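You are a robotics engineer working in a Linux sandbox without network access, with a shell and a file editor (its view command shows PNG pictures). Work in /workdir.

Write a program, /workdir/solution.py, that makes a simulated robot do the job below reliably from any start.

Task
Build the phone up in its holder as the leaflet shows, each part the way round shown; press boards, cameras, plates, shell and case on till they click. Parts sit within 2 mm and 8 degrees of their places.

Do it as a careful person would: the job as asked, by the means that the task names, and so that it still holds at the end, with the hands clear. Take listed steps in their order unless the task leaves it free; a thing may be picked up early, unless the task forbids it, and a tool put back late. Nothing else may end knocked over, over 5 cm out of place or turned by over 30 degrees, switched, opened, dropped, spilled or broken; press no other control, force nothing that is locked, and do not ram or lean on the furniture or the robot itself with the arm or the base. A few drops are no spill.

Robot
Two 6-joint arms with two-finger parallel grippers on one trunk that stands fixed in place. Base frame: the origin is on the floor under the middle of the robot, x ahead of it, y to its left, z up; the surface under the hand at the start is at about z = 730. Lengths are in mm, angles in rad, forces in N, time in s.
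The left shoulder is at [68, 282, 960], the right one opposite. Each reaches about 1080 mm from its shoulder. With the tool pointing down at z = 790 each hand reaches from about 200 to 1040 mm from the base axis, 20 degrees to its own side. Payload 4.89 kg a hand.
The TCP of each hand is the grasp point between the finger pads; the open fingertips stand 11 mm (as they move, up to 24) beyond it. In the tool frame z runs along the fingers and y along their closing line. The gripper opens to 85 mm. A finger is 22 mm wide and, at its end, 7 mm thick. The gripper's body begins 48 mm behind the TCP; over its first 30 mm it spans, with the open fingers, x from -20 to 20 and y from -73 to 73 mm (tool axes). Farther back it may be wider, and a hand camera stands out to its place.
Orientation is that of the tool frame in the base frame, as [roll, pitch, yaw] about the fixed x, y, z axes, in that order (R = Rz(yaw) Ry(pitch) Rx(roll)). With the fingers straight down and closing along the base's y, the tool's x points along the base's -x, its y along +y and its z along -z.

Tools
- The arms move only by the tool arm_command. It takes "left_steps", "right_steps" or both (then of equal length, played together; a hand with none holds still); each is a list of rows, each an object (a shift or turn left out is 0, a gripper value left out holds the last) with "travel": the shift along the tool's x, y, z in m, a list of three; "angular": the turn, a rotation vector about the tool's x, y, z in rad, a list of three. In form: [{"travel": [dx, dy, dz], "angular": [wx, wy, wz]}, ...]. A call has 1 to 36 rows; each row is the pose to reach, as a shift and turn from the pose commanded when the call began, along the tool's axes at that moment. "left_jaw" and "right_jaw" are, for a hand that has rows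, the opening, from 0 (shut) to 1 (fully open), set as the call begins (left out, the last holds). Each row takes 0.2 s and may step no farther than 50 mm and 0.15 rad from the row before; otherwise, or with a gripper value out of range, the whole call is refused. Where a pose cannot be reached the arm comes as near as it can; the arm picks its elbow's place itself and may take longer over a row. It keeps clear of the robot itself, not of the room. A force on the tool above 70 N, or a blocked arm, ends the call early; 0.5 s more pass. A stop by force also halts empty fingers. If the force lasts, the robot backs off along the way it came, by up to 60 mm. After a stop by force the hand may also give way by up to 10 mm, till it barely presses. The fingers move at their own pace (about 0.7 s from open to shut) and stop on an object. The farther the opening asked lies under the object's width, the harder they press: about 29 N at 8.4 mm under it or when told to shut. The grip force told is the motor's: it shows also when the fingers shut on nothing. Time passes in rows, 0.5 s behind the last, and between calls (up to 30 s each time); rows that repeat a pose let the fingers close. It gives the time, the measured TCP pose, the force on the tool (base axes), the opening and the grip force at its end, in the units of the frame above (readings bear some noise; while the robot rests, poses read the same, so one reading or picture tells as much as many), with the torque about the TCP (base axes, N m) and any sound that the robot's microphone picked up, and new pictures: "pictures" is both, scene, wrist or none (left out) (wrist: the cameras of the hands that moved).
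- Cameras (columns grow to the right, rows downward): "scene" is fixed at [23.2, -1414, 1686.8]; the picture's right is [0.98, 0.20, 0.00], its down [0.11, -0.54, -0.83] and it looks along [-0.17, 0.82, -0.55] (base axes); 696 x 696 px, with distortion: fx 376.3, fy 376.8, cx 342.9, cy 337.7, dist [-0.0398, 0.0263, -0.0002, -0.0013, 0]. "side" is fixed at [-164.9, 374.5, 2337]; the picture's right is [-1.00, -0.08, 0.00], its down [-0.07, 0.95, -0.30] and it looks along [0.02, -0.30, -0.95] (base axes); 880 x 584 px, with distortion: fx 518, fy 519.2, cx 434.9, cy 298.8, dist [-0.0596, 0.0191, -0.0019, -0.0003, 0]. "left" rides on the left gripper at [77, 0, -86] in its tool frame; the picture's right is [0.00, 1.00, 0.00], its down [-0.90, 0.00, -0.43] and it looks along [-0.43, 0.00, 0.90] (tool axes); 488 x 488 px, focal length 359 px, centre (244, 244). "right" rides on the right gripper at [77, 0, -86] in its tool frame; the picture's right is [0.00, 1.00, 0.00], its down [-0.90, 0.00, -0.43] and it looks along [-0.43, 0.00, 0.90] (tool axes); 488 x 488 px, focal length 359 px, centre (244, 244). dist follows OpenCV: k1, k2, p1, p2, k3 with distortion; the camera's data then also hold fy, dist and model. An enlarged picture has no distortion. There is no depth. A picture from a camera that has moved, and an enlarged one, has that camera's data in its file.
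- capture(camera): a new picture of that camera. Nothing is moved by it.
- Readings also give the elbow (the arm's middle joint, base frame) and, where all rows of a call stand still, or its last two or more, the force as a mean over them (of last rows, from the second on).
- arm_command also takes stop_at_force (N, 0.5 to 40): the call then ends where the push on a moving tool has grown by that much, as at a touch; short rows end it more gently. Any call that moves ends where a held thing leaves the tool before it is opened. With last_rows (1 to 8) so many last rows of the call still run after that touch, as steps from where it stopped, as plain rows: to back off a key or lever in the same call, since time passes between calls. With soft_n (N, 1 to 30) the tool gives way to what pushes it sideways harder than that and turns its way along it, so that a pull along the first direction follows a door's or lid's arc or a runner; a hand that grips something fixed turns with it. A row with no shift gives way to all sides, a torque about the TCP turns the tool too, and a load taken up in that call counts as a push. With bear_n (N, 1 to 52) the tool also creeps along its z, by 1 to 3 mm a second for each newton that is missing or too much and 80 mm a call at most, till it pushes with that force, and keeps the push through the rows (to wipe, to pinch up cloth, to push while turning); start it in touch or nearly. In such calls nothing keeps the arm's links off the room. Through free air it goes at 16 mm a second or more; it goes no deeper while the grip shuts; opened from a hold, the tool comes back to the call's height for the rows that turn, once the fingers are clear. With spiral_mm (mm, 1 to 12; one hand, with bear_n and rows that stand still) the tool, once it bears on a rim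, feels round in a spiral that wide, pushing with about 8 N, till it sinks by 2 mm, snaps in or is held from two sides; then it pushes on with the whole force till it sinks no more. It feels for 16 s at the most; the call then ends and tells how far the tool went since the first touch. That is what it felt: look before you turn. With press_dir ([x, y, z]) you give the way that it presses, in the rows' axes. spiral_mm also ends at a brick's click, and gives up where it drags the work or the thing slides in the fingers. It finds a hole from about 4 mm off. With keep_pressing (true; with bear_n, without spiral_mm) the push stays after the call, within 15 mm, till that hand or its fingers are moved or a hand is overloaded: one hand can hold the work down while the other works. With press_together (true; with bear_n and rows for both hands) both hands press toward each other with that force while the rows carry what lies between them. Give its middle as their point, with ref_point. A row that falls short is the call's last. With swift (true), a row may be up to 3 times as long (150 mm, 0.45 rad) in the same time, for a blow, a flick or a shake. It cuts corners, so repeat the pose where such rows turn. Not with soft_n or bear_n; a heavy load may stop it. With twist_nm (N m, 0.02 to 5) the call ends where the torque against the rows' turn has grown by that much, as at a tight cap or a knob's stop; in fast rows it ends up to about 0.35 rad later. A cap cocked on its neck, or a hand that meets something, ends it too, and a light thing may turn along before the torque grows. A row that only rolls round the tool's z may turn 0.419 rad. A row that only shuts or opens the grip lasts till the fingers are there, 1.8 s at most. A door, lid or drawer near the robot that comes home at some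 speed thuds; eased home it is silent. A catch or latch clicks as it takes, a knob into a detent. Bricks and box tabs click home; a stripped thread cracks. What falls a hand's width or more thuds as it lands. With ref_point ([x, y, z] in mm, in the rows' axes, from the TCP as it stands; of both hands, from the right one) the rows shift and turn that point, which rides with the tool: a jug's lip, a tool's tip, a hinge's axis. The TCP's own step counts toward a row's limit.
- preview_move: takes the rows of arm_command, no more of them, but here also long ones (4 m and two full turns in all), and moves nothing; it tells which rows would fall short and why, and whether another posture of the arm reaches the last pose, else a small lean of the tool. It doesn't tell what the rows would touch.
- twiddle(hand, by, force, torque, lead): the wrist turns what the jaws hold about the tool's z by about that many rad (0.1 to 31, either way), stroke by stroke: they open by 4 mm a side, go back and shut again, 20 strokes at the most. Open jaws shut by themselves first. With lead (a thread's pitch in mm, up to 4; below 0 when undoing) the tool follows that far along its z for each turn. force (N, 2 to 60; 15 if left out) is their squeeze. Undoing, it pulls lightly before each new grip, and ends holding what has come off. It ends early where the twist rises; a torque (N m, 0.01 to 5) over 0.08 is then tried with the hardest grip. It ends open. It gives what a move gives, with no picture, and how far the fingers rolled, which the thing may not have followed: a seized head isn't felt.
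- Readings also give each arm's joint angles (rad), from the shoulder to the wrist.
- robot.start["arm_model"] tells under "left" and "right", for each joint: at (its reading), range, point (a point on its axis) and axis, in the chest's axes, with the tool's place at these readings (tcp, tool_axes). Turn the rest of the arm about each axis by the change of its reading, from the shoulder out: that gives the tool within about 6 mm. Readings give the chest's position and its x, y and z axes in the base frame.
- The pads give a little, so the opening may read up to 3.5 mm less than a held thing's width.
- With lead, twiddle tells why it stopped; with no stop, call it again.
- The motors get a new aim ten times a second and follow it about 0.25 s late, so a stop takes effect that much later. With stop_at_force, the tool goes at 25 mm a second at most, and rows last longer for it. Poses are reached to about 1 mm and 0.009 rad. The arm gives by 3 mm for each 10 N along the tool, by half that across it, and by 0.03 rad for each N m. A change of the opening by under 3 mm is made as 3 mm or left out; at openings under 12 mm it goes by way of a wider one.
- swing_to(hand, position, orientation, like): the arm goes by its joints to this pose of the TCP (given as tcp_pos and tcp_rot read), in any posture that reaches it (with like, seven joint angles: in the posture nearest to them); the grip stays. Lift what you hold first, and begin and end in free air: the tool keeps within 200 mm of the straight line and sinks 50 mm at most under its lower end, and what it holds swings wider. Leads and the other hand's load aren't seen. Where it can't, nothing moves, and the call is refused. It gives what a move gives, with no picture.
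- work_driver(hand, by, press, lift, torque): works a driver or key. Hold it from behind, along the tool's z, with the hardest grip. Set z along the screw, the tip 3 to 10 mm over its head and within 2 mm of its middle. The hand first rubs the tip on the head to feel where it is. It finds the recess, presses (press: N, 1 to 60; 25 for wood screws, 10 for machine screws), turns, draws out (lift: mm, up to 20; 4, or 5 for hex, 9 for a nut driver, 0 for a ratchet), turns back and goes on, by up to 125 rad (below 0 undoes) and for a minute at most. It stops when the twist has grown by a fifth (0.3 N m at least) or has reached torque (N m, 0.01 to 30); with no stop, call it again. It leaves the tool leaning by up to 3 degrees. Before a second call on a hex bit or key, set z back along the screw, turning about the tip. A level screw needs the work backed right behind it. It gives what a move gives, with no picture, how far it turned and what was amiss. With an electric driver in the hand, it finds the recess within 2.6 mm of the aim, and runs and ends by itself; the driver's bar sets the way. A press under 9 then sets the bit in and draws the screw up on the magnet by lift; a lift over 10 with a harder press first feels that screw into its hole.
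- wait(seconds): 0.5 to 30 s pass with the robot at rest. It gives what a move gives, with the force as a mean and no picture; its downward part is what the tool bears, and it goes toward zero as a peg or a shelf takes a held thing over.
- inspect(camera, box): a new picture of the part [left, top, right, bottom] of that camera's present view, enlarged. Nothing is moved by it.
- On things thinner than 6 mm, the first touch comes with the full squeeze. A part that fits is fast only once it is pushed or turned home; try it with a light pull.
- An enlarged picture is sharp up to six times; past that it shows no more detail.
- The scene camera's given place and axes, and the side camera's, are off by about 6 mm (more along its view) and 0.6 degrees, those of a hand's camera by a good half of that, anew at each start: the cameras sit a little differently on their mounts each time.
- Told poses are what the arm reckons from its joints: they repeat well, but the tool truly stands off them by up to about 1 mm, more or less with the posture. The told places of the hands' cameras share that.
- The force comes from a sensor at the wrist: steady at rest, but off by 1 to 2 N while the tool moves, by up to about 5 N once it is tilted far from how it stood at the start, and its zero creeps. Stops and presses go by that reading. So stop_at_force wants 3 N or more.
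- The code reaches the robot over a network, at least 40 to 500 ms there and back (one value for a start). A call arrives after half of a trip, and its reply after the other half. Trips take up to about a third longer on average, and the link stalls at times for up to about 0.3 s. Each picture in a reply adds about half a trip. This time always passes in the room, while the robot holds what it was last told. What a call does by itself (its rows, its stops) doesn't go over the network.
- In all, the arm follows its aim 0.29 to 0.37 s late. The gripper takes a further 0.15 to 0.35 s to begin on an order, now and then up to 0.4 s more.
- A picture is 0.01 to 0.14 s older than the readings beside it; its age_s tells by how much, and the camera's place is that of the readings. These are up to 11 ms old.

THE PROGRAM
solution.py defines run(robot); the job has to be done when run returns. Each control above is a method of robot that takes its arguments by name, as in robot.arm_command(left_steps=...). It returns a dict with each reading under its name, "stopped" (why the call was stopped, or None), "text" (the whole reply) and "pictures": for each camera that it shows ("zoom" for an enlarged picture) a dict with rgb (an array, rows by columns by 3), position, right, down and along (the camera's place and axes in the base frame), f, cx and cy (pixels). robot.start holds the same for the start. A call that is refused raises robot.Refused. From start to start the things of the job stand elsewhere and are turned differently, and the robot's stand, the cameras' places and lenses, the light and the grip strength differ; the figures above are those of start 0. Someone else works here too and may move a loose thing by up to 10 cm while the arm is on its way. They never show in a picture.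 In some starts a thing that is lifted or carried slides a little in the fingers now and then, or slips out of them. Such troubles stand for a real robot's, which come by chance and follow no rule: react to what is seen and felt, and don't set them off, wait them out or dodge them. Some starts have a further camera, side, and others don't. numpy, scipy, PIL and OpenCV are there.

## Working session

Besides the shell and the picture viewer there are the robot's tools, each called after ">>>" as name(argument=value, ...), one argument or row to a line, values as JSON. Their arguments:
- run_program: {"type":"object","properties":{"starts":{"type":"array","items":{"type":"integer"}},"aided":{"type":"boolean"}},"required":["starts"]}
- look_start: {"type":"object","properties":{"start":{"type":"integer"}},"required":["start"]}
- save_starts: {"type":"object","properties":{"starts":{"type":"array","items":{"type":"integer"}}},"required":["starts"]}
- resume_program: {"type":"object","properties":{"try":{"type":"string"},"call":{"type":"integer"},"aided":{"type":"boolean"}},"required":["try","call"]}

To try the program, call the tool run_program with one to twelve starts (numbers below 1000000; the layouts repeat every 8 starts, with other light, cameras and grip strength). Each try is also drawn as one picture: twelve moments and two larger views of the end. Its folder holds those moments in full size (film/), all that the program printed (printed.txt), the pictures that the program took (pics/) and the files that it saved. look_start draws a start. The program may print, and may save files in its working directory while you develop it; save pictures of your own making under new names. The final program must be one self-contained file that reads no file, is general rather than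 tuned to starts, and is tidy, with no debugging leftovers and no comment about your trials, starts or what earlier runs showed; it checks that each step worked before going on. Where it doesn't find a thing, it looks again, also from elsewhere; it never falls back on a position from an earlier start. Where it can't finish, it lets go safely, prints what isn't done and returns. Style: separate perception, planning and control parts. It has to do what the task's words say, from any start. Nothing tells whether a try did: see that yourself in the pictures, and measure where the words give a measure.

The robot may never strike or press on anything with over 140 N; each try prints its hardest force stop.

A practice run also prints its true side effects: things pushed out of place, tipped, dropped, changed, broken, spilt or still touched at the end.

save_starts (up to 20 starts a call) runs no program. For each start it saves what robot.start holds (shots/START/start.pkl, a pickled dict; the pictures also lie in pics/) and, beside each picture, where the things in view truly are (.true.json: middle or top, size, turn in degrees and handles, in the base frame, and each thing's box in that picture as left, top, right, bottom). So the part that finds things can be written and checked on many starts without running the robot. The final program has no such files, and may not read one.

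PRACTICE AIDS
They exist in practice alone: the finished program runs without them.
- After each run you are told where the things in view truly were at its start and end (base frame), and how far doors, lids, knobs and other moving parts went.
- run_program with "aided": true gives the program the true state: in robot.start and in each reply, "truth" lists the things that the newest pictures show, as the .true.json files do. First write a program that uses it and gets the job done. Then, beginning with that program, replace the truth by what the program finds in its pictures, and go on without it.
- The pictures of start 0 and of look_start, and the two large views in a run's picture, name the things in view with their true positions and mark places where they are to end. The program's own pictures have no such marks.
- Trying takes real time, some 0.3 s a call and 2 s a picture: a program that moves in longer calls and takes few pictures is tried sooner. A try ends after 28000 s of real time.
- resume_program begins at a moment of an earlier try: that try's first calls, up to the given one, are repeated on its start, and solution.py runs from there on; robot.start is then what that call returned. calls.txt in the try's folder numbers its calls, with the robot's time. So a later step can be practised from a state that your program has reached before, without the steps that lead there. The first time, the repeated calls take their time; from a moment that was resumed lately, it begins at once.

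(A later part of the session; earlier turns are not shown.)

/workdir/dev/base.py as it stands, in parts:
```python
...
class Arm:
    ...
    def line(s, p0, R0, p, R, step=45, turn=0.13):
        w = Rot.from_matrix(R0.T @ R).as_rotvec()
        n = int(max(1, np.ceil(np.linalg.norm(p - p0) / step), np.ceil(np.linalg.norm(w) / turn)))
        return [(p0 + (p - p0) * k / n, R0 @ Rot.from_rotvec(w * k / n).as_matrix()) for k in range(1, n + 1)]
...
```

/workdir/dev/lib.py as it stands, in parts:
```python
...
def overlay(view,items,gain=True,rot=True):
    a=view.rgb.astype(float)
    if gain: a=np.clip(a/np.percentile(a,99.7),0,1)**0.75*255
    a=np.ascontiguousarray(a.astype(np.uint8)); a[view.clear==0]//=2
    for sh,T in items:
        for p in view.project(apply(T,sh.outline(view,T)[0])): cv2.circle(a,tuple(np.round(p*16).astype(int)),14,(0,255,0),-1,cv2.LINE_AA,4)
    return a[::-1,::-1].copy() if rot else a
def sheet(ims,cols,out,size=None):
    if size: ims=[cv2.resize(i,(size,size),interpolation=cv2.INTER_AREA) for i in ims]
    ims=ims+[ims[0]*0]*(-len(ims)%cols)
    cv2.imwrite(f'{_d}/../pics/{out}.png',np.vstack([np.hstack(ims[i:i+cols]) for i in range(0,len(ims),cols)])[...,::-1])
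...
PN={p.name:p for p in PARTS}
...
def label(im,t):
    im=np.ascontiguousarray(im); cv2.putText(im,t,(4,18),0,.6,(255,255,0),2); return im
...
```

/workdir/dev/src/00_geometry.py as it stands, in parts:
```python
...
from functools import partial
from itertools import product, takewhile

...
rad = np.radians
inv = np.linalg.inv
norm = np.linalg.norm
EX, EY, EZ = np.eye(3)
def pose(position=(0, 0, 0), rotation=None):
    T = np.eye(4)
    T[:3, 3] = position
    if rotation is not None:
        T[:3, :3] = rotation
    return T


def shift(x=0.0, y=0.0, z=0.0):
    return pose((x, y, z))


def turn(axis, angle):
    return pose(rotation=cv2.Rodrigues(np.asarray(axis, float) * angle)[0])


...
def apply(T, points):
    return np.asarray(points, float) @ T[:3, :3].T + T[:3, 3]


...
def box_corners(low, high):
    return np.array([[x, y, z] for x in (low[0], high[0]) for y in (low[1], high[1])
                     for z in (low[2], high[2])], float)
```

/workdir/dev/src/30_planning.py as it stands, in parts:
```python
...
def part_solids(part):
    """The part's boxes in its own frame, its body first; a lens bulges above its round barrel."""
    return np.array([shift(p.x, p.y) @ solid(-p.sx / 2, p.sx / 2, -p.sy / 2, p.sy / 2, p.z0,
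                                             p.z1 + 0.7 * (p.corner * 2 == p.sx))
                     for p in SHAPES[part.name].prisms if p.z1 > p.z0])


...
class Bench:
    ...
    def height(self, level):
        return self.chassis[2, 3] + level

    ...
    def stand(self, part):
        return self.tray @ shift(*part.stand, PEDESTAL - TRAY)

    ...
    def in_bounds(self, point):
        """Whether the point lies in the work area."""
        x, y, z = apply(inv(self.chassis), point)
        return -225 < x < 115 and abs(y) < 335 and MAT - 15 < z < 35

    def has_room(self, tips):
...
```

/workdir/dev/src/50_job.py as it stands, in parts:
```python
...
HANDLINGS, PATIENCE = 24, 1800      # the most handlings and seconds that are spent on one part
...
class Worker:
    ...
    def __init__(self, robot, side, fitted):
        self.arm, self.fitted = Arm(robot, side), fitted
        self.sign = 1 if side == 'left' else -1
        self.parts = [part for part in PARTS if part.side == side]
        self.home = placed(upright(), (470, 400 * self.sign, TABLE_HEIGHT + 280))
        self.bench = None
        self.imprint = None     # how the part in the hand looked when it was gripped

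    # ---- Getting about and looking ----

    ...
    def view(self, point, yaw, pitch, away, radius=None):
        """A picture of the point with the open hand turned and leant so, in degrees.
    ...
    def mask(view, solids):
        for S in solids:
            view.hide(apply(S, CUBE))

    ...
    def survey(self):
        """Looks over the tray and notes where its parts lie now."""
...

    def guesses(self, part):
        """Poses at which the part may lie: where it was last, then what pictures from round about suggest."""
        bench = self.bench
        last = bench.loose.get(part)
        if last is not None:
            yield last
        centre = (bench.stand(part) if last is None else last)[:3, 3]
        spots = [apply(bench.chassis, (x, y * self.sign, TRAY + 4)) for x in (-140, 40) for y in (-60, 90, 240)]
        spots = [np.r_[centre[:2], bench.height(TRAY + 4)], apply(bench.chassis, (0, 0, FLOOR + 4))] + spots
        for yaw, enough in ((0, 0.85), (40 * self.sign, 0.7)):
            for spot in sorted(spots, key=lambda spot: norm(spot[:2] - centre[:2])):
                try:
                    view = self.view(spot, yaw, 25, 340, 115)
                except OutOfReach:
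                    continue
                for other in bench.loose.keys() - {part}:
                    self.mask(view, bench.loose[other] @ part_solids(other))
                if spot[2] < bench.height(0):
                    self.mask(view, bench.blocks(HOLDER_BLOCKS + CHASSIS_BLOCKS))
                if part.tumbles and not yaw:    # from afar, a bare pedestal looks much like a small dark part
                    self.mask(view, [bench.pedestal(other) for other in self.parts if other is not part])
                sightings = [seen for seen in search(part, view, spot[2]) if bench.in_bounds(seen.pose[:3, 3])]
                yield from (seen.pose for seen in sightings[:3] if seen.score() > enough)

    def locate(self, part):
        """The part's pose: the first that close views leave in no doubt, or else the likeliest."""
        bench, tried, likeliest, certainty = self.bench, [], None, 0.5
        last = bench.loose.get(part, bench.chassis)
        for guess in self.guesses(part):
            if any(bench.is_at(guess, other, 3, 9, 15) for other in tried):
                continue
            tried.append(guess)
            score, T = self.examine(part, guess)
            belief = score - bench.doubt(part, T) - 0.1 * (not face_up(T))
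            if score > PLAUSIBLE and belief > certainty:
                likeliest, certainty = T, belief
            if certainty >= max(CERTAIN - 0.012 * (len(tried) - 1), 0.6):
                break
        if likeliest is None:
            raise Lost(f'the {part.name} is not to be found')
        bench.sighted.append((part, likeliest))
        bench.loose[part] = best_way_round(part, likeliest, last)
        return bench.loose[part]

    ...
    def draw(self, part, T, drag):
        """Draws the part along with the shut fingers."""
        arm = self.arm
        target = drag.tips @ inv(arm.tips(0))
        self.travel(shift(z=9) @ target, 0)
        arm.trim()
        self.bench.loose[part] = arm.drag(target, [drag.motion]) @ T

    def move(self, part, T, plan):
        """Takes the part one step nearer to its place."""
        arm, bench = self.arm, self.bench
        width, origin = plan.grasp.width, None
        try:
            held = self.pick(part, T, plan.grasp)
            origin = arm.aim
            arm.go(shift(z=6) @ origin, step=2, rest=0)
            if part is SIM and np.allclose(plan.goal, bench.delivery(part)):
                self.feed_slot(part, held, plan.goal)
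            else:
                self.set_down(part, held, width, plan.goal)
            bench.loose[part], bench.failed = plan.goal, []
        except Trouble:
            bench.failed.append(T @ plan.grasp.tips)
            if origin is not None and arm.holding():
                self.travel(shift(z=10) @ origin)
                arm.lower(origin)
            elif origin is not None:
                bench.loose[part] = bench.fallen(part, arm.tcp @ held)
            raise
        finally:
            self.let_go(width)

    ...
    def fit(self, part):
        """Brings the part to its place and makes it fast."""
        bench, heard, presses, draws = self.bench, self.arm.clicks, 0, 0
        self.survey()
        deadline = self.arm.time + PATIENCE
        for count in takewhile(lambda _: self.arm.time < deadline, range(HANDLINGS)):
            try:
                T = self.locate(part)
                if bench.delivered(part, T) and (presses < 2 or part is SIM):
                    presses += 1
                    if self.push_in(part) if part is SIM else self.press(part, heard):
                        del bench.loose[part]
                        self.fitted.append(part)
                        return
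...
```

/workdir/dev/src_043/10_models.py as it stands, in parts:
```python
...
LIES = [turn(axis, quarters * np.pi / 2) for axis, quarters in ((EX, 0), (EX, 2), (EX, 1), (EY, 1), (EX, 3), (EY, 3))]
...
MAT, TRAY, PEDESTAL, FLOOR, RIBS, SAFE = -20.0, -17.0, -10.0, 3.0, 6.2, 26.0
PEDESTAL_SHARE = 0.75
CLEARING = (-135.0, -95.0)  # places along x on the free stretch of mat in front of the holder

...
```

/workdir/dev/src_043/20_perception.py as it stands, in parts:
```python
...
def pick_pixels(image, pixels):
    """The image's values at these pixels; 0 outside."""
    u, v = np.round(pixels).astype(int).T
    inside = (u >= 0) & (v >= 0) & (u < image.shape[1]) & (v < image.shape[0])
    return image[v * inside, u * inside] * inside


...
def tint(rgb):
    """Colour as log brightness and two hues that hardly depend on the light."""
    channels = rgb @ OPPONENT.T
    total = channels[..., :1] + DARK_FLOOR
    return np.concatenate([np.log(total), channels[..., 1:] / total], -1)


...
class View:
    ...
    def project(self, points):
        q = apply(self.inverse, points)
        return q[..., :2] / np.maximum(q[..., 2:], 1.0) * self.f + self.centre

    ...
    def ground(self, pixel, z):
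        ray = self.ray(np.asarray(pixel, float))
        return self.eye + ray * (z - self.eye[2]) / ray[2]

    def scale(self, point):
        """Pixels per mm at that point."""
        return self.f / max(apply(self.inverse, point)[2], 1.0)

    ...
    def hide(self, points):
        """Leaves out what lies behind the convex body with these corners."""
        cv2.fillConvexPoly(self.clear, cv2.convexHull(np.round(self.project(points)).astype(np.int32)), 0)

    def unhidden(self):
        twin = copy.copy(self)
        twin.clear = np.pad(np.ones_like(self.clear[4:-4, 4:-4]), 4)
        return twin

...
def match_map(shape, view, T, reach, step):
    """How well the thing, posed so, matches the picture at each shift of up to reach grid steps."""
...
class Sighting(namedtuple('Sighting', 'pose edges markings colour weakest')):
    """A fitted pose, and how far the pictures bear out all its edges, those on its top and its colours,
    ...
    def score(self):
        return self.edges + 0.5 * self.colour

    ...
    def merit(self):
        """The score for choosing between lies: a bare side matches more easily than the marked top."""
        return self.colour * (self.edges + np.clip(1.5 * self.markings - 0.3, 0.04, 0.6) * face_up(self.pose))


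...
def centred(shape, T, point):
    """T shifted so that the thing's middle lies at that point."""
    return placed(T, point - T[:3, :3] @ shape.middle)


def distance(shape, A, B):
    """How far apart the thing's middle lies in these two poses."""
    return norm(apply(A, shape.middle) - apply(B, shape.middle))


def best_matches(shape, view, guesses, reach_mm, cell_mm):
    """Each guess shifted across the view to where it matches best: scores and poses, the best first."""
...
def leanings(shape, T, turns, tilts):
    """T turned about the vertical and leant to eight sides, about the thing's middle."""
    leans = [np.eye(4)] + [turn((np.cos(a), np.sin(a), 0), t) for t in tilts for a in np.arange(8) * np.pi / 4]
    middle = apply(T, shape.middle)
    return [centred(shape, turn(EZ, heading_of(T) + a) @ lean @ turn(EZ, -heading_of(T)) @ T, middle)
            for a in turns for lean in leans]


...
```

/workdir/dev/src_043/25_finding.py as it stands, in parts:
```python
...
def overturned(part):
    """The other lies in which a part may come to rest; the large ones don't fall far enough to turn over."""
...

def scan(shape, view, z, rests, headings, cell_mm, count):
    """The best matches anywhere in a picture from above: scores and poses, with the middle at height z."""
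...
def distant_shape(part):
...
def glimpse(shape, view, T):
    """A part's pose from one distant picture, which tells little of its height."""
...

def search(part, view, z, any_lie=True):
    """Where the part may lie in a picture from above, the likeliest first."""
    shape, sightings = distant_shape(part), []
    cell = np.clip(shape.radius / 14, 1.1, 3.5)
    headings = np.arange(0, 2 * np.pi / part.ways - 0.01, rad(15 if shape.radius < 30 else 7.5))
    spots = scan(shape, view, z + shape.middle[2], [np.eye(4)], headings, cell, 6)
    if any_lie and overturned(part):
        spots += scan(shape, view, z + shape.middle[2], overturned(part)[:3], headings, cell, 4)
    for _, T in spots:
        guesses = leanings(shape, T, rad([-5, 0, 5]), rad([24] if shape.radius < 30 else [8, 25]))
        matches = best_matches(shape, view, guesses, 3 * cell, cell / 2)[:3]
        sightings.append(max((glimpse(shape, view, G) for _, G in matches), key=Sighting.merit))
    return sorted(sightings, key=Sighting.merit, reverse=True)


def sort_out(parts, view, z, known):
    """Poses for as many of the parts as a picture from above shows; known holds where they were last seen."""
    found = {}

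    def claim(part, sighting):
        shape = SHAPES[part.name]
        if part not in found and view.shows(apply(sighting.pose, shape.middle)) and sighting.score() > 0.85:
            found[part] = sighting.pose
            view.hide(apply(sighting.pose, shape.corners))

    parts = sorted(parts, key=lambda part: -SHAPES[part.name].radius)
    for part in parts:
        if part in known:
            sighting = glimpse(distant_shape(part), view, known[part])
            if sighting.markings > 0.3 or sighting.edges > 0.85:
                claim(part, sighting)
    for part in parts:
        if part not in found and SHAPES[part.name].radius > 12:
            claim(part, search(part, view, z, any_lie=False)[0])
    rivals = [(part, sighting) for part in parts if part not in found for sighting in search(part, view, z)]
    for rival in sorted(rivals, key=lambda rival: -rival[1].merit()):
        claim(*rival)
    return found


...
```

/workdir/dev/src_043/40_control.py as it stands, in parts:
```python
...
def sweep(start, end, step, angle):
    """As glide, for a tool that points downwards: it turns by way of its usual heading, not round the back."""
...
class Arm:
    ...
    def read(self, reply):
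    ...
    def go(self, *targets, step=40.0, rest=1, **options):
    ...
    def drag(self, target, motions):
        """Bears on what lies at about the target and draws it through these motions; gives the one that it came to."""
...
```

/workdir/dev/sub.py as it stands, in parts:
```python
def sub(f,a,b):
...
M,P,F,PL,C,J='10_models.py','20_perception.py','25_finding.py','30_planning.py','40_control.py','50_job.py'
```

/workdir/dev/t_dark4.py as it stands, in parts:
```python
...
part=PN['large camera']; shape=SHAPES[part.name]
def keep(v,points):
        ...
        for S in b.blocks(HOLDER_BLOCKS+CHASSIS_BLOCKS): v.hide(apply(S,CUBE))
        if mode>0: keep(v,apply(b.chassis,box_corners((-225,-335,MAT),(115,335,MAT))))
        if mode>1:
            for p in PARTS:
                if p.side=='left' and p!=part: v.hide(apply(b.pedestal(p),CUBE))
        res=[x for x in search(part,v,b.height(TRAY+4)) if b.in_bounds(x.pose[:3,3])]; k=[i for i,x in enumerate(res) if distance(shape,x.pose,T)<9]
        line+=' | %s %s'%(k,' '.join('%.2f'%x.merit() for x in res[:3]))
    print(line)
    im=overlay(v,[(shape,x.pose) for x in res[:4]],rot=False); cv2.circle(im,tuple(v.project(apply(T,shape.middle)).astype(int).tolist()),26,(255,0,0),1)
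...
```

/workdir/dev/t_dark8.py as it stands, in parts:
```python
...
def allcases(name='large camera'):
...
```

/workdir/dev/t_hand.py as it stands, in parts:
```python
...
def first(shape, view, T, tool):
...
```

```bash
cd /workdir/dev && cat > t_dark9.py <<'E'
from t_dark8 import *
import lib
def maps_of(shape, view, z, rests, headings, cell_mm):
    middle = view.ground(view.centre, z); step = max(1, round(cell_mm * view.scale(middle))); reach = len(view.rgb) // (2 * step)
    guesses = [centred(shape, turn(EZ, a) @ rest, middle) for rest in rests for a in headings]
    maps = np.array([match_map(shape, view.unhidden(), T, reach, step) for T in guesses])
    grid = np.stack(np.meshgrid(*[np.arange(-reach, reach + 1)] * 2), -1).reshape(-1, 2) * step + view.centre
    return maps,pick_pixels(view.clear, grid).reshape(maps.shape[1:]),step,reach
def rank(best,clear,view,step,reach,px,r):
    best=(best+2)*clear
    for i in range(15):
        v,u=np.unravel_index(best.argmax(),best.shape)
        if norm(view.centre+(np.array([u,v])-reach)*step-px)<8*2.2: return i
        cv2.circle(best,(int(u),int(v)),r,-9,-1)
    return '-'
def ridges(m,n):
    ks=[cv2.line(np.zeros((2*n+1,)*2,np.uint8),tuple(np.round(n+n*d).astype(int).tolist()),tuple(np.round(n-n*d).astype(int).tolist()),1) for d in (np.array([np.cos(a),np.sin(a)]) for a in np.arange(24)*np.pi/24)]
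    return np.max([cv2.morphologyEx(m,cv2.MORPH_OPEN,k) for k in ks],0)
for name in sys.argv[1:]:
  pt=PN[name]; sh=distant_shape(pt)
  for tag,v,T,b in allcases(name):
    z=b.height(TRAY+4); hs=np.arange(0,2*np.pi/pt.ways-0.01,rad(15)); px=v.project(apply(T,sh.middle)); line=f'{name} {tag} up {T[2,2]:.0f}'
    for rests in (LIES[1:4],LIES[1:]):
        maps,clear,step,reach=maps_of(sh,v,z+sh.middle[2],rests,hs,1.1); best=maps.max(0).astype(np.float32); r=int(max(sh.radius,8)/1.1)
        R=ridges(best,14); B=cv2.blur(best,(25,25))
        line+=' | plain %s ridge %s half %s'%tuple(rank(m,clear,v,step,reach,px,r) for m in (best,best-R,best-0.5*R))
    print(line)
E
time python3 t_dark9.py 'large camera'
```

```text
large camera 044/8/222 up -0 | plain 0 ridge 0 half 0 | plain 4 ridge 0 half 0
large camera 044/10/250 up -0 | plain 14 ridge 6 half 8 | plain 4 ridge 2 half 0
large camera 044/10/289 up -0 | plain 0 ridge 0 half 0 | plain 0 ridge 4 half 0
large camera 044/10/309 up -0 | plain - ridge 10 half 7 | plain 10 ridge 4 half 4
large camera 044/10/377 up -0 | plain 13 ridge 1 half 6 | plain 9 ridge 1 half 1
large camera 044/10/385 up -0 | plain 12 ridge 6 half 5 | plain 11 ridge 6 half 5
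large camera 044/11/190 up -0 | plain 2 ridge 1 half 1 | plain 11 ridge 2 half 1
large camera 044/11/501 up -0 | plain 2 ridge 1 half 1 | plain 8 ridge 4 half 1
large camera 044/13/291 up -0 | plain 0 ridge 0 half 0 | plain 0 ridge 0 half 0
large camera 045/10/245 up -0 | plain 12 ridge 8 half 8 | plain 13 ridge 6 half 7
large camera 045/11/348 up -0 | plain 5 ridge 2 half 0 | plain 13 ridge 1 half 0
large camera 045/11/721 up -0 | plain 2 ridge 1 half 0 | plain 5 ridge 0 half 0
large camera 045/12/201 up -0 | plain - ridge 9 half 12 | plain - ridge 9 half 9
large camera 045/12/615 up -0 | plain - ridge 10 half 12 | plain - ridge 11 half 11
large camera 045/12/709 up -0 | plain - ridge 14 half - | plain - ridge 8 half 8
large camera 045/14/134 up -0 | plain 0 ridge 1 half 1 | plain 0 ridge 0 half 0
large camera 045/14/168 up -0 | plain 0 ridge 0 half 0 | plain 1 ridge 0 half 0
large camera 045/14/222 up -0 | plain 1 ridge 0 half 0 | plain 1 ridge 0 half 0
large camera 045/15/236 up -0 | plain 0 ridge 1 half 0 | plain 0 ridge 1 half 0
real	0m24.577s
user	0m36.090s
sys	0m4.431s
```

```bash
cd /workdir/dev && python3 - <<'E'
s=open('t_dark9.py').read()
i=s.index('    for rests in (LIES[1:4],LIES[1:]):')
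s=s[:i]+'''    maps,clear,step,reach=maps_of(sh,v,z+sh.middle[2],LIES[1:4],hs,1.1); best=maps.max(0).astype(np.float32); r=int(max(sh.radius,8)/1.1)
    grid = np.stack(np.meshgrid(*[np.arange(-reach, reach + 1)] * 2), -1).reshape(-1, 2) * step + v.centre
    sc=v.scale(v.ground(v.centre,z))
    for w in (3,4.5):
        back=cv2.medianBlur(v.rgb,int(w*sh.radius*sc)|1)
        odd=np.minimum(norm(v.tint-tint(back.astype(np.float32)),axis=2),0.3)/0.3
        S=pick_pixels(cv2.GaussianBlur(odd,(0,0),0.4*sh.radius*sc),grid).reshape(best.shape)
        line+=' | '+' '.join(str(rank(m,clear,v,step,reach,px,r)) for m in (best,best+0.5*S,best+S,best+2*S,S))
    print(line)
'''
open('t_dark10.py','w').write(s)
E
time python3 t_dark10.py 'large camera' 'small camera' 'vibration motor'
```

```text
large camera 044/8/222 up -0 | 0 7 6 7 10 | 0 10 11 13 -
large camera 044/10/250 up -0 | 14 14 - - - | 14 14 - - -
large camera 044/10/289 up -0 | 0 3 4 6 - | 0 4 6 11 -
large camera 044/10/309 up -0 | - - - - - | - - - - -
large camera 044/10/377 up -0 | 13 14 - - - | 13 - - - -
large camera 044/10/385 up -0 | 12 13 - - - | 12 14 - - -
large camera 044/11/190 up -0 | 2 2 3 11 - | 2 4 5 9 -
large camera 044/11/501 up -0 | 2 2 1 4 - | 2 4 4 7 -
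large camera 044/13/291 up -0 | 0 5 8 10 - | 0 8 13 14 -
large camera 045/10/245 up -0 | 12 13 - - - | 12 14 - - -
large camera 045/11/348 up -0 | 5 2 4 7 - | 5 4 5 9 -
large camera 045/11/721 up -0 | 2 1 2 9 - | 2 3 5 7 -
large camera 045/12/201 up -0 | - 12 11 - - | - 10 7 - -
large camera 045/12/615 up -0 | - 11 9 - - | - 9 9 12 -
large camera 045/12/709 up -0 | - 14 12 14 - | - 14 8 11 -
large camera 045/14/134 up -0 | 0 0 2 3 - | 0 0 6 8 -
large camera 045/14/168 up -0 | 0 0 2 3 14 | 0 0 5 8 -
large camera 045/14/222 up -0 | 1 1 6 8 - | 1 1 9 11 -
large camera 045/15/236 up -0 | 0 7 5 6 - | 0 10 12 11 -
small camera 044/8/200 up -0 | 0 0 0 0 12 | 0 0 0 0 -
small camera 044/10/583 up 0 | 10 11 11 11 11 | 10 11 11 11 2
small camera 044/10/661 up 0 | 10 11 12 11 12 | 10 10 10 11 2
small camera 044/11/472 up 0 | 0 0 0 0 1 | 0 0 0 0 3
small camera 044/11/586 up 0 | 0 0 0 0 3 | 0 0 0 0 2
small camera 044/11/685 up 0 | 0 0 0 0 3 | 0 0 0 0 13
small camera 044/11/743 up 0 | 0 0 0 0 5 | 0 0 0 0 -
small camera 044/12/268 up -0 | 0 0 0 0 7 | 0 0 0 0 -
small camera 044/12/395 up -0 | 0 0 0 0 11 | 0 0 0 0 -
small camera 044/12/439 up -0 | 0 0 0 0 10 | 0 0 0 0 -
small camera 044/12/539 up -0 | 0 0 0 0 9 | 0 0 0 0 -
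small camera 044/12/563 up -0 | 0 0 0 0 8 | 0 0 0 0 -
small camera 044/13/273 up -0 | 0 0 0 0 6 | 0 0 0 0 12
small camera 045/10/280 up 1 | - - - - - | - - - - 4
small camera 045/10/328 up 1 | - - - - - | - - - - -
small camera 045/10/346 up 1 | 2 9 12 - - | 2 9 13 - -
small camera 045/10/460 up 1 | - - - - - | - - - - 7
small camera 045/10/533 up 1 | - - - - - | - - - - 3
small camera 045/11/348 up 0 | 0 0 0 0 0 | 0 0 0 0 2
small camera 045/11/571 up 0 | 0 0 0 0 4 | 0 0 0 0 5
small camera 045/11/699 up 0 | 0 0 0 0 3 | 0 0 0 0 7
small camera 045/11/721 up 0 | 0 0 0 0 0 | 0 0 0 0 2
small camera 045/12/232 up -0 | 0 0 0 0 3 | 0 0 0 0 12
small camera 045/12/318 up -0 | 0 0 0 0 7 | 0 0 0 0 -
small camera 045/12/405 up -0 | 0 0 0 0 3 | 0 0 0 0 9
small camera 045/12/489 up -0 | 0 0 0 0 1 | 0 0 0 0 5
small camera 045/12/611 up -0 | 0 0 0 0 1 | 0 0 0 0 5
small camera 045/14/134 up -0 | 1 1 1 1 7 | 1 1 1 1 -
small camera 045/14/168 up -0 | 0 0 0 0 3 | 0 0 0 0 13
small camera 045/14/399 up -0 | 0 0 0 0 3 | 0 0 0 0 12
small camera 045/15/308 up 0 | 0 0 0 0 2 | 0 0 0 0 2
small camera 045/15/310 up 0 | 0 0 0 0 0 | 0 0 0 0 0
small camera 045/15/318 up 0 | 0 0 0 0 0 | 0 0 0 0 6
small camera 045/15/356 up 0 | 0 0 0 0 1 | 0 0 0 0 3
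small camera 045/15/358 up 0 | 0 0 0 0 1 | 0 0 0 0 2
vibration motor 044/8/222 up -1 | 0 0 0 0 0 | 0 0 0 0 -
vibration motor 044/10/250 up 0 | 0 0 0 0 11 | 0 0 0 0 -
vibration motor 044/10/261 up 0 | 0 0 0 0 - | 0 0 0 0 -
vibration motor 044/10/289 up 0 | 0 0 0 0 9 | 0 0 0 0 -
vibration motor 044/10/309 up 0 | 0 0 0 0 11 | 0 0 0 0 -
vibration motor 044/10/325 up 0 | 0 0 0 0 - | 0 0 0 0 -
vibration motor 044/11/190 up 0 | - - 2 2 6 | - - 14 2 14
vibration motor 044/11/472 up 0 | 0 0 0 0 8 | 0 0 0 0 8
vibration motor 044/11/586 up 0 | 0 0 0 0 7 | 0 0 0 0 10
vibration motor 044/13/291 up 1 | - - - - - | - - - - -
vibration motor 044/13/449 up 1 | - - - - - | - - - - -
vibration motor 044/13/465 up 1 | - - - - - | - - - - -
vibration motor 044/13/473 up 1 | - - - - - | - - - - -
vibration motor 045/10/245 up -0 | 0 0 0 0 12 | 0 0 0 0 -
vibration motor 045/10/247 up -0 | 0 0 0 0 13 | 0 0 0 0 -
vibration motor 045/10/379 up -0 | 0 0 0 0 - | 0 0 0 0 -
vibration motor 045/11/348 up -1 | 0 0 0 0 1 | 0 0 0 0 7
vibration motor 045/11/571 up -1 | 0 0 0 0 4 | 0 0 0 0 3
vibration motor 045/11/699 up -1 | 0 0 0 0 3 | 0 0 0 0 3
vibration motor 045/11/721 up -1 | 0 0 0 0 1 | 0 0 0 0 7
vibration motor 045/12/201 up -0 | 0 0 0 0 10 | 0 0 0 0 -
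vibration motor 045/12/489 up -0 | 0 0 0 0 12 | 0 0 0 0 -
vibration motor 045/12/611 up -0 | 0 0 0 0 9 | 0 0 0 0 -
vibration motor 045/12/615 up -0 | 0 0 0 0 9 | 0 0 0 0 -
vibration motor 045/12/709 up -0 | 0 0 0 0 10 | 0 0 0 0 -
vibration motor 045/14/134 up 0 | 0 0 0 0 1 | 0 0 0 0 4
vibration motor 045/14/168 up 0 | 0 0 0 0 0 | 0 0 0 0 5
vibration motor 045/14/399 up 0 | 0 0 0 0 0 | 0 0 0 0 6
vibration motor 045/14/460 up 0 | 0 0 0 0 0 | 0 0 0 0 7
vibration motor 045/15/236 up 0 | 0 0 0 0 4 | 0 0 0 0 -
vibration motor 045/15/308 up 0 | 0 0 0 0 6 | 0 0 0 0 8
vibration motor 045/15/310 up 0 | 0 0 0 0 9 | 0 0 0 0 13
vibration motor 045/15/336 up 0 | 0 0 0 0 5 | 0 0 0 0 -
vibration motor 045/15/356 up 0 | 0 0 0 0 7 | 0 0 0 0 8
real	1m4.969s
user	1m36.607s
sys	0m9.537s
```

```bash
cd /workdir/dev && cat > t_dark11.py <<'E'
from t_dark8 import *
ims=[]
for tag,v,T,b in allcases():
    if tag not in ('044/10/309','045/12/201','045/12/709'): continue
    sp=scan(shape,v,b.height(TRAY+4)+shape.middle[2],LIES[1:4],np.arange(0,np.pi/2-0.01,rad(15)),1.1,15)
    im=overlay(v,[(shape,G) for _,G in sp],rot=False); cv2.circle(im,tuple(v.project(apply(T,shape.middle)).astype(int).tolist()),26,(255,0,0),1)
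    ims.append(label(im[::-1,::-1],tag))
sheet(ims,3,'a')
E
python3 t_dark11.py
```

```text
(no output)
```

View /workdir/pics/a.png

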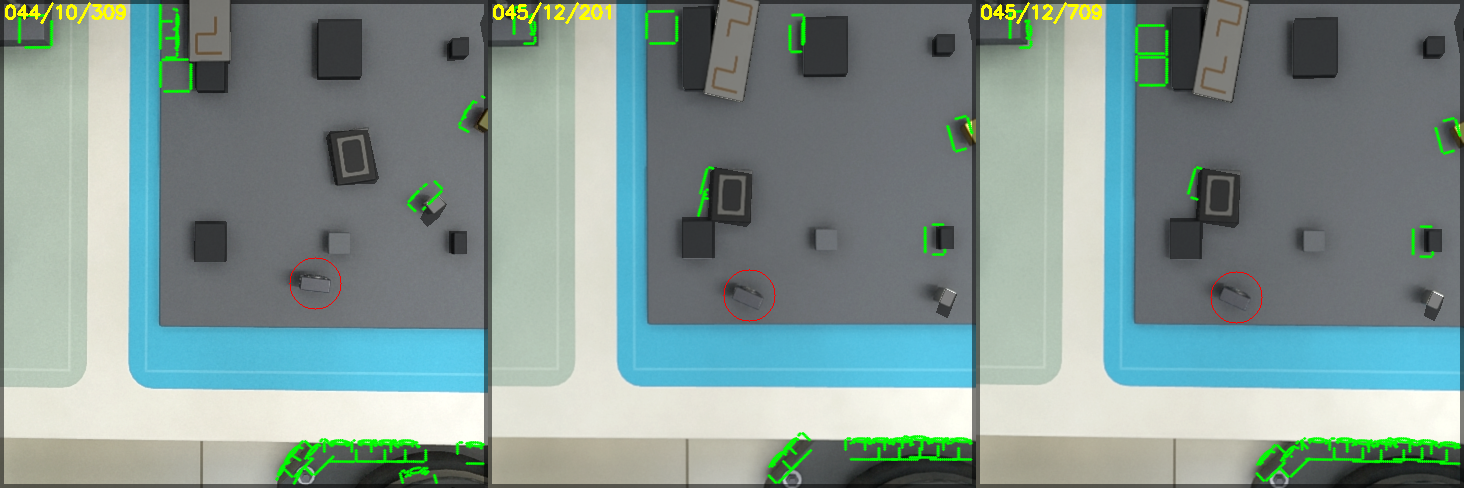

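```bash
cd /workdir/dev && python3 - <<'E'
s=open('t_dark9.py').read()
i=s.index('    for rests in (LIES[1:4],LIES[1:]):')
s=s[:i]+'''    keep(v,apply(b.chassis,box_corners((-225,-335,MAT),(115,335,MAT))))
    for rests in (LIES[1:4],LIES[1:]):
        maps,clear,step,reach=maps_of(sh,v,z+sh.middle[2],rests,hs,1.1); best=maps.max(0).astype(np.float32); r=int(max(sh.radius,8)/1.1)
        R=ridges(best,14); E=cv2.erode(clear,cv2.getStructuringElement(cv2.MORPH_ELLIPSE,(9,9)))
        line+=' | keep %s ridge %s eroded %s both %s'%tuple(rank(m,c,v,step,reach,px,r) for m,c in ((best,clear),(best-0.5*R,clear),(best,E),(best-0.5*R,E)))
    print(line)
'''
open('t_dark10.py','w').write(s)
E
time python3 t_dark10.py 'large camera'
```

```text
large camera 044/8/222 up -0 | keep 0 ridge 0 eroded 0 both 0 | keep 4 ridge 0 eroded 3 both 0
large camera 044/10/250 up -0 | keep 5 ridge 3 eroded 4 both 1 | keep 0 ridge 0 eroded 0 both 0
large camera 044/10/289 up -0 | keep 0 ridge 0 eroded 0 both 0 | keep 0 ridge 0 eroded 0 both 0
large camera 044/10/309 up -0 | keep 5 ridge 4 eroded 5 both 2 | keep 4 ridge 2 eroded 3 both 1
large camera 044/10/377 up -0 | keep 4 ridge 3 eroded 4 both 1 | keep 2 ridge 0 eroded 2 both 0
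large camera 044/10/385 up -0 | keep 4 ridge 2 eroded 3 both 0 | keep 5 ridge 3 eroded 3 both 0
large camera 044/11/190 up -0 | keep 2 ridge 0 eroded 2 both 0 | keep 11 ridge 0 eroded 11 both 0
large camera 044/11/501 up -0 | keep 2 ridge 0 eroded 1 both 0 | keep 8 ridge 1 eroded 8 both 0
large camera 044/13/291 up -0 | keep 0 ridge 0 eroded 0 both 0 | keep 0 ridge 0 eroded 0 both 0
large camera 045/10/245 up -0 | keep 4 ridge 4 eroded 3 both 3 | keep 5 ridge 4 eroded 3 both 1
large camera 045/11/348 up -0 | keep 5 ridge 0 eroded 4 both 0 | keep 13 ridge 0 eroded 13 both 0
large camera 045/11/721 up -0 | keep 2 ridge 0 eroded 2 both 0 | keep 5 ridge 0 eroded 5 both 0
large camera 045/12/201 up -0 | keep 12 ridge 6 eroded 5 both 3 | keep 6 ridge 4 eroded 2 both 3
large camera 045/12/615 up -0 | keep 11 ridge 5 eroded 7 both 3 | keep 8 ridge 5 eroded 5 both 3
large camera 045/12/709 up -0 | keep 13 ridge 9 eroded 6 both 4 | keep 7 ridge 4 eroded 3 both 2
large camera 045/14/134 up -0 | keep 0 ridge 1 eroded 0 both 0 | keep 0 ridge 0 eroded 0 both 0
large camera 045/14/168 up -0 | keep 0 ridge 0 eroded 0 both 0 | keep 1 ridge 0 eroded 1 both 0
large camera 045/14/222 up -0 | keep 0 ridge 0 eroded 0 both 0 | keep 0 ridge 0 eroded 0 both 0
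large camera 045/15/236 up -0 | keep 0 ridge 0 eroded 0 both 0 | keep 0 ridge 0 eroded 0 both 0
real	0m23.572s
user	0m35.351s
sys	0m4.464s
```

```bash
cd /workdir/dev && cat > t_dark12.py <<'E'
from t_dark8 import *
def search2(part, view, z, n, nl):
    shape, sightings = distant_shape(part), []
    cell = np.clip(shape.radius / 14, 1.1, 3.5)
    headings = np.arange(0, 2 * np.pi / part.ways - 0.01, rad(15 if shape.radius < 30 else 7.5))
    spots = scan(shape, view, z + shape.middle[2], [np.eye(4)], headings, cell, 6)
    spots += scan(shape, view, z + shape.middle[2], overturned(part)[:nl], headings, cell, n)
    for _, T in spots:
        guesses = leanings(shape, T, rad([-5, 0, 5]), rad([24] if shape.radius < 30 else [8, 25]))
        matches = best_matches(shape, view, guesses, 3 * cell, cell / 2)[:3]
        sightings.append(max((glimpse(shape, view, G) for _, G in matches), key=Sighting.merit))
    return sorted(sightings, key=Sighting.merit, reverse=True)
for tag,v,T,b in allcases():
    keep(v,apply(b.chassis,box_corners((-225,-335,MAT),(115,335,MAT)))); line=tag
    for n,nl in ((16,3),(16,5)):
        t=time.process_time(); res=[x for x in search2(part,v,b.height(TRAY+4),n,nl) if b.in_bounds(x.pose[:3,3])]
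        k=[(i,round(float(x.score()),2),round(float(x.merit()),2)) for i,x in enumerate(res) if distance(shape,x.pose,T)<9]
        line+=f' | {k[:2]} false {max(x.merit() for x in res if distance(shape,x.pose,T)>9):.2f} {time.process_time()-t:.1f}s'
    print(line)
E
time python3 t_dark12.py
```

```text
044/8/222 | [(0, 1.24, 0.69)] false 0.44 1.8s | [(0, 1.24, 0.69)] false 0.50 2.1s
044/10/250 | [(0, 0.82, 0.69), (1, 1.18, 0.65)] false 0.49 1.8s | [(0, 0.82, 0.69), (1, 1.2, 0.66)] false 0.49 2.1s
044/10/289 | [(0, 1.2, 0.63)] false 0.61 1.8s | [(0, 1.2, 0.63)] false 0.61 2.2s
044/10/309 | [(1, 1.2, 0.67), (2, 0.77, 0.66)] false 0.69 1.8s | [(0, 1.28, 0.73), (2, 0.77, 0.66)] false 0.69 2.4s
044/10/377 | [(0, 0.78, 0.65), (1, 1.13, 0.6)] false 0.45 1.8s | [(0, 1.21, 0.66), (1, 0.78, 0.65)] false 0.49 2.2s
044/10/385 | [(0, 0.91, 0.83), (1, 1.25, 0.71)] false 0.45 1.8s | [(0, 0.91, 0.83), (1, 1.23, 0.69)] false 0.48 2.2s
044/11/190 | [(0, 1.28, 0.74)] false 0.53 1.9s | [(0, 1.28, 0.74)] false 0.53 2.4s
044/11/501 | [(0, 1.3, 0.77)] false 0.48 2.0s | [(0, 1.32, 0.77)] false 0.50 2.4s
044/13/291 | [(0, 0.88, 0.65), (2, 1.09, 0.58)] false 0.58 2.0s | [(0, 0.88, 0.65), (2, 1.09, 0.58)] false 0.58 2.3s
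045/10/245 | [(0, 0.8, 0.74), (2, 1.07, 0.56)] false 0.62 1.9s | [(0, 1.32, 0.77), (1, 0.8, 0.74)] false 0.62 2.2s
045/11/348 | [(0, 1.36, 0.82)] false 0.50 1.9s | [(0, 1.31, 0.79)] false 0.50 2.4s
045/11/721 | [(0, 1.34, 0.82)] false 0.54 1.9s | [(0, 1.32, 0.79)] false 0.54 2.4s
045/12/201 | [(0, 1.21, 0.68), (2, 0.75, 0.51)] false 0.54 2.0s | [(0, 1.26, 0.73), (2, 0.75, 0.51)] false 0.54 2.4s
045/12/615 | [(0, 1.24, 0.7), (5, 0.84, 0.35)] false 0.44 2.0s | [(0, 1.23, 0.71)] false 0.44 2.6s
045/12/709 | [(0, 1.27, 0.74)] false 0.57 2.1s | [(0, 1.25, 0.72)] false 0.57 2.3s
045/14/134 | [(2, 1.32, 0.76)] false 0.80 2.0s | [(2, 1.29, 0.78)] false 0.80 2.6s
045/14/168 | [(0, 0.85, 0.82), (1, 1.34, 0.8)] false 0.77 2.0s | [(0, 0.85, 0.82), (1, 1.33, 0.79)] false 0.77 2.4s
045/14/222 | [(0, 1.37, 0.84), (1, 0.92, 0.62)] false 0.47 1.9s | [(0, 1.37, 0.84), (1, 0.92, 0.62)] false 0.50 2.3s
045/15/236 | [(0, 1.3, 0.78)] false 0.51 2.0s | [(0, 1.34, 0.81)] false 0.67 2.3s
real	1m5.495s
user	1m22.323s
sys	0m5.834s
```

```bash
cd /workdir/dev && cat > /tmp/e.py <<'E'
from sub import *
import re
sub('src/00_geometry.py' if False else G if 'G' in dir() else 'src/00_geometry.py',"from itertools import product, takewhile","from itertools import chain, product, takewhile")
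sub(P,'''    def unhidden(self):
''','''    def confine(self, points):
        """Leaves out all but what lies behind the convex body with these corners."""
        before = self.clear.copy()
        self.hide(points)
        self.clear = before - self.clear

    def unhidden(self):
''')
sub(F,'''def search(part, view, z, any_lie=True):
    """Where the part may lie in a picture from above, the likeliest first."""
''','''def search(part, view, z, upsets):
    """Where the part may lie in a picture from above, the likeliest first; at so many spots it may be overturned."""
''')
sub(F,'''    if any_lie and overturned(part):
        spots += scan(shape, view, z + shape.middle[2], overturned(part)[:3], headings, cell, 4)
''','''    if upsets and overturned(part):
        spots += scan(shape, view, z + shape.middle[2], overturned(part)[:3], headings, cell, upsets)
''')
sub(F,"search(part, view, z, any_lie=False)[0]","search(part, view, z, upsets=0)[0]")
sub(F,"for sighting in search(part, view, z)]","for sighting in search(part, view, z, upsets=4)]")
sub(M,'''CLEARING = (''','''WORK_AREA = (-225.0, -335.0), (115.0, 335.0)    # its least and greatest x and y
CLEARING = (''')
sub(PL,'''        x, y, z = apply(inv(self.chassis), point)
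        return -225 < x < 115 and abs(y) < 335 and MAT - 15 < z < 35
''','''        (x, y, z), ((x0, y0), (x1, y1)) = apply(inv(self.chassis), point), WORK_AREA
        return x0 < x < x1 and y0 < y < y1 and MAT - 15 < z < 35
''')
sub(J,'''    def guesses(self, part):
        """Poses at which the part may lie: where it was last, then what pictures from round about suggest."""
        bench = self.bench
        last = bench.loose.get(part)
        if last is not None:
            yield last
        centre = (bench.stand(part) if last is None else last)[:3, 3]
''','''    def sweep(self, part):
        """Poses for the part that pictures from all over the bench suggest, beginning where it was last."""
        bench = self.bench
        centre = bench.loose.get(part, bench.stand(part))[:3, 3]
''')
sub(J,'''                for other in bench.loose.keys() - {part}:
                    self.mask(view, bench.loose[other] @ part_solids(other))
''','''                view.confine(apply(bench.chassis, box_corners(*((x, y, MAT) for x, y in WORK_AREA))))
                for other in bench.loose.keys() - {part}:
                    self.mask(view, bench.loose[other] @ part_solids(other))
''')
sub(J,'''                sightings = [seen for seen in search(part, view, spot[2]) if bench.in_bounds(seen.pose[:3, 3])]
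                yield from (seen.pose for seen in sightings[:3] if seen.score() > enough)
''','''                sightings = search(part, view, spot[2], upsets=16 if part.tumbles else 4)
                sightings = [seen for seen in sightings if bench.in_bounds(seen.pose[:3, 3])]
                yield from (seen.pose for seen in sightings[:3] if seen.score() > enough)
''')
sub(J,'''        for guess in self.guesses(part):
''','''        self.leads = chain(self.leads, self.sweep(part))
        for guess in chain([last] if part in bench.loose else [], self.leads):
''')
sub(J,'''        self.imprint = None     # how the part in the hand looked when it was gripped
''','''        self.imprint = None     # how the part in the hand looked when it was gripped
        self.leads = ()         # the rest of a sweep, to go on with if what it found can't be gripped
''')
sub(J,'''        self.bench.loose[part] = arm.drag(target, [drag.motion]) @ T
''','''        self.bench.loose[part], self.leads = arm.drag(target, [drag.motion]) @ T, ()
''')
sub(J,'''            origin = arm.aim
            arm.go(shift(z=6)''','''            origin, self.leads = arm.aim, ()
            arm.go(shift(z=6)''')
sub(J,'''        self.survey()
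        deadline = self.arm.time + PATIENCE
''','''        self.survey()
        deadline, self.leads = self.arm.time + PATIENCE, ()
''')
E
cat sub.py | head -12; PYTHONPATH=. python3 /tmp/e.py && diff -r src src_043 | grep '^<' | cut -c1-140; grep -n "guesses\|search(" hooks.py stress.py x11.py; grep -n "def box_corners" -A4 src/00_geometry.py; awk 'length>120' src/*
```

```text
def sub(f,a,b):
    f='/workdir/dev/src/'+f if not f.endswith('hooks.py') else '/workdir/dev/hooks.py'
    s=open(f).read(); assert s.count(a)==1,(f,s.count(a),a); open(f,'w').write(s.replace(a,b))
def cut(f,a,b,new):
    f='/workdir/dev/src/'+f
    s=open(f).read(); i=s.index(a); j=s.index(b,i) if b else len(s); open(f,'w').write(s[:i]+new+s[j:])
M,P,F,PL,C,J='10_models.py','20_perception.py','25_finding.py','30_planning.py','40_control.py','50_job.py'
101:def box_corners(low, high):
102-    return np.array([[x, y, z] for x in (low[0], high[0]) for y in (low[1], high[1])
103-                     for z in (low[2], high[2])], float)
104-
105-Traceback (most recent call last):
  File "/tmp/e.py", line 3, in <module>
    sub('src/00_geometry.py' if False else G if 'G' in dir() else 'src/00_geometry.py',"from itertools import product, takewhile","from itertools import chain, product, takewhile")
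    ~~~^^^^^^^^^^^^^^^^^^^^^^^^^^^^^^^^^^^^^^^^^^^^^^^^^^^^^^^^^^^^^^^^^^^^^^^^^^^^^^^^^^^^^^^^^^^^^^^^^^^^^^^^^^^^^^^^^^^^^^^^^^^^^^^^^^^^^^^^^^^^^^^^^^^^^^^^^^^^^^^^^^^^^^^^^^^^^
  File "/workdir/dev/sub.py", line 3, in sub
    s=open(f).read(); assert s.count(a)==1,(f,s.count(a),a); open(f,'w').write(s.replace(a,b))
      ~~~~^^^
FileNotFoundError: [Errno 2] No such file or directory: '/workdir/dev/src/src/00_geometry.py'
```

```bash
cd /workdir/dev && sed -i "3s/.*/sub('00_geometry.py','from itertools import product, takewhile','from itertools import chain, product, takewhile')/" /tmp/e.py && PYTHONPATH=. python3 /tmp/e.py && diff -r src src_043 | grep '^<' | cut -c1-140; grep -n "guesses\|search(" hooks.py stress.py x11.py; awk 'length>120' src/*; cd .. && python3 dev/build.py hooks.py stress.py x11.py CAP=700 && python3 - <<'E'
import sys; sys.path.insert(0,'dev')
import os; os.chdir('dev')
from t_dark8 import *
for tag,v,T,b in allcases()[:4]:
    v.confine(apply(b.chassis, box_corners(*((x, y, MAT) for x, y in WORK_AREA))))
    res=[x for x in search(part,v,b.height(TRAY+4),upsets=16) if b.in_bounds(x.pose[:3,3])]
    print(tag,v.clear.max(),v.clear.mean().round(2),[i for i,x in enumerate(res) if distance(shape,x.pose,T)<9])
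E
```

```text
< from itertools import chain, product, takewhile
< WORK_AREA = (-225.0, -335.0), (115.0, 335.0)    # its least and greatest x and y
<     def confine(self, points):
<         """Leaves out all but what lies behind the convex body with these corners."""
<         before = self.clear.copy()
<         self.hide(points)
<         self.clear = before - self.clear
< 
< def search(part, view, z, upsets):
<     """Where the part may lie in a picture from above, the likeliest first; at so many spots it may be overturned."""
<     if upsets and overturned(part):
<         spots += scan(shape, view, z + shape.middle[2], overturned(part)[:3], headings, cell, upsets)
<             claim(part, search(part, view, z, upsets=0)[0])
<     rivals = [(part, sighting) for part in parts if part not in found for sighting in search(part, view, z, upsets=4)]
<         (x, y, z), ((x0, y0), (x1, y1)) = apply(inv(self.chassis), point), WORK_AREA
<         return x0 < x < x1 and y0 < y < y1 and MAT - 15 < z < 35
<         deepest = self.height(FLOOR - (1.8 if part.tumbles else 4))
<         if self.over_chassis(apply(T, SHAPES[part.name].middle)) and corners_of(solids)[:, 2].min() < deepest:
<         self.leads = ()         # the rest of a sweep, to go on with if what it found can't be gripped
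<     def sweep(self, part):
<         """Poses for the part that pictures from all over the bench suggest, beginning where it was last."""
<         centre = bench.loose.get(part, bench.stand(part))[:3, 3]
<                 view.confine(apply(bench.chassis, box_corners(*((x, y, MAT) for x, y in WORK_AREA))))
<                 if part.tumbles and not yaw:    # from afar, a bare pedestal looks much like a small dark part
<                     self.mask(view, [bench.pedestal(other) for other in self.parts if other is not part])
<                 sightings = search(part, view, spot[2], upsets=16 if part.tumbles else 4)
<                 sightings = [seen for seen in sightings if bench.in_bounds(seen.pose[:3, 3])]
<         self.leads = chain(self.leads, self.sweep(part))
<         for guess in chain([last] if part in bench.loose else [], self.leads):
<         self.bench.loose[part], self.leads = arm.drag(target, [drag.motion]) @ T, ()
<             origin, self.leads = arm.aim, ()
<         deadline, self.leads = self.arm.time + PATIENCE, ()
044/8/222 1 0.71 [0]
044/10/250 1 0.72 [0, 1]
044/10/289 1 0.88 [0]
044/10/309 1 0.72 [1, 2]
```

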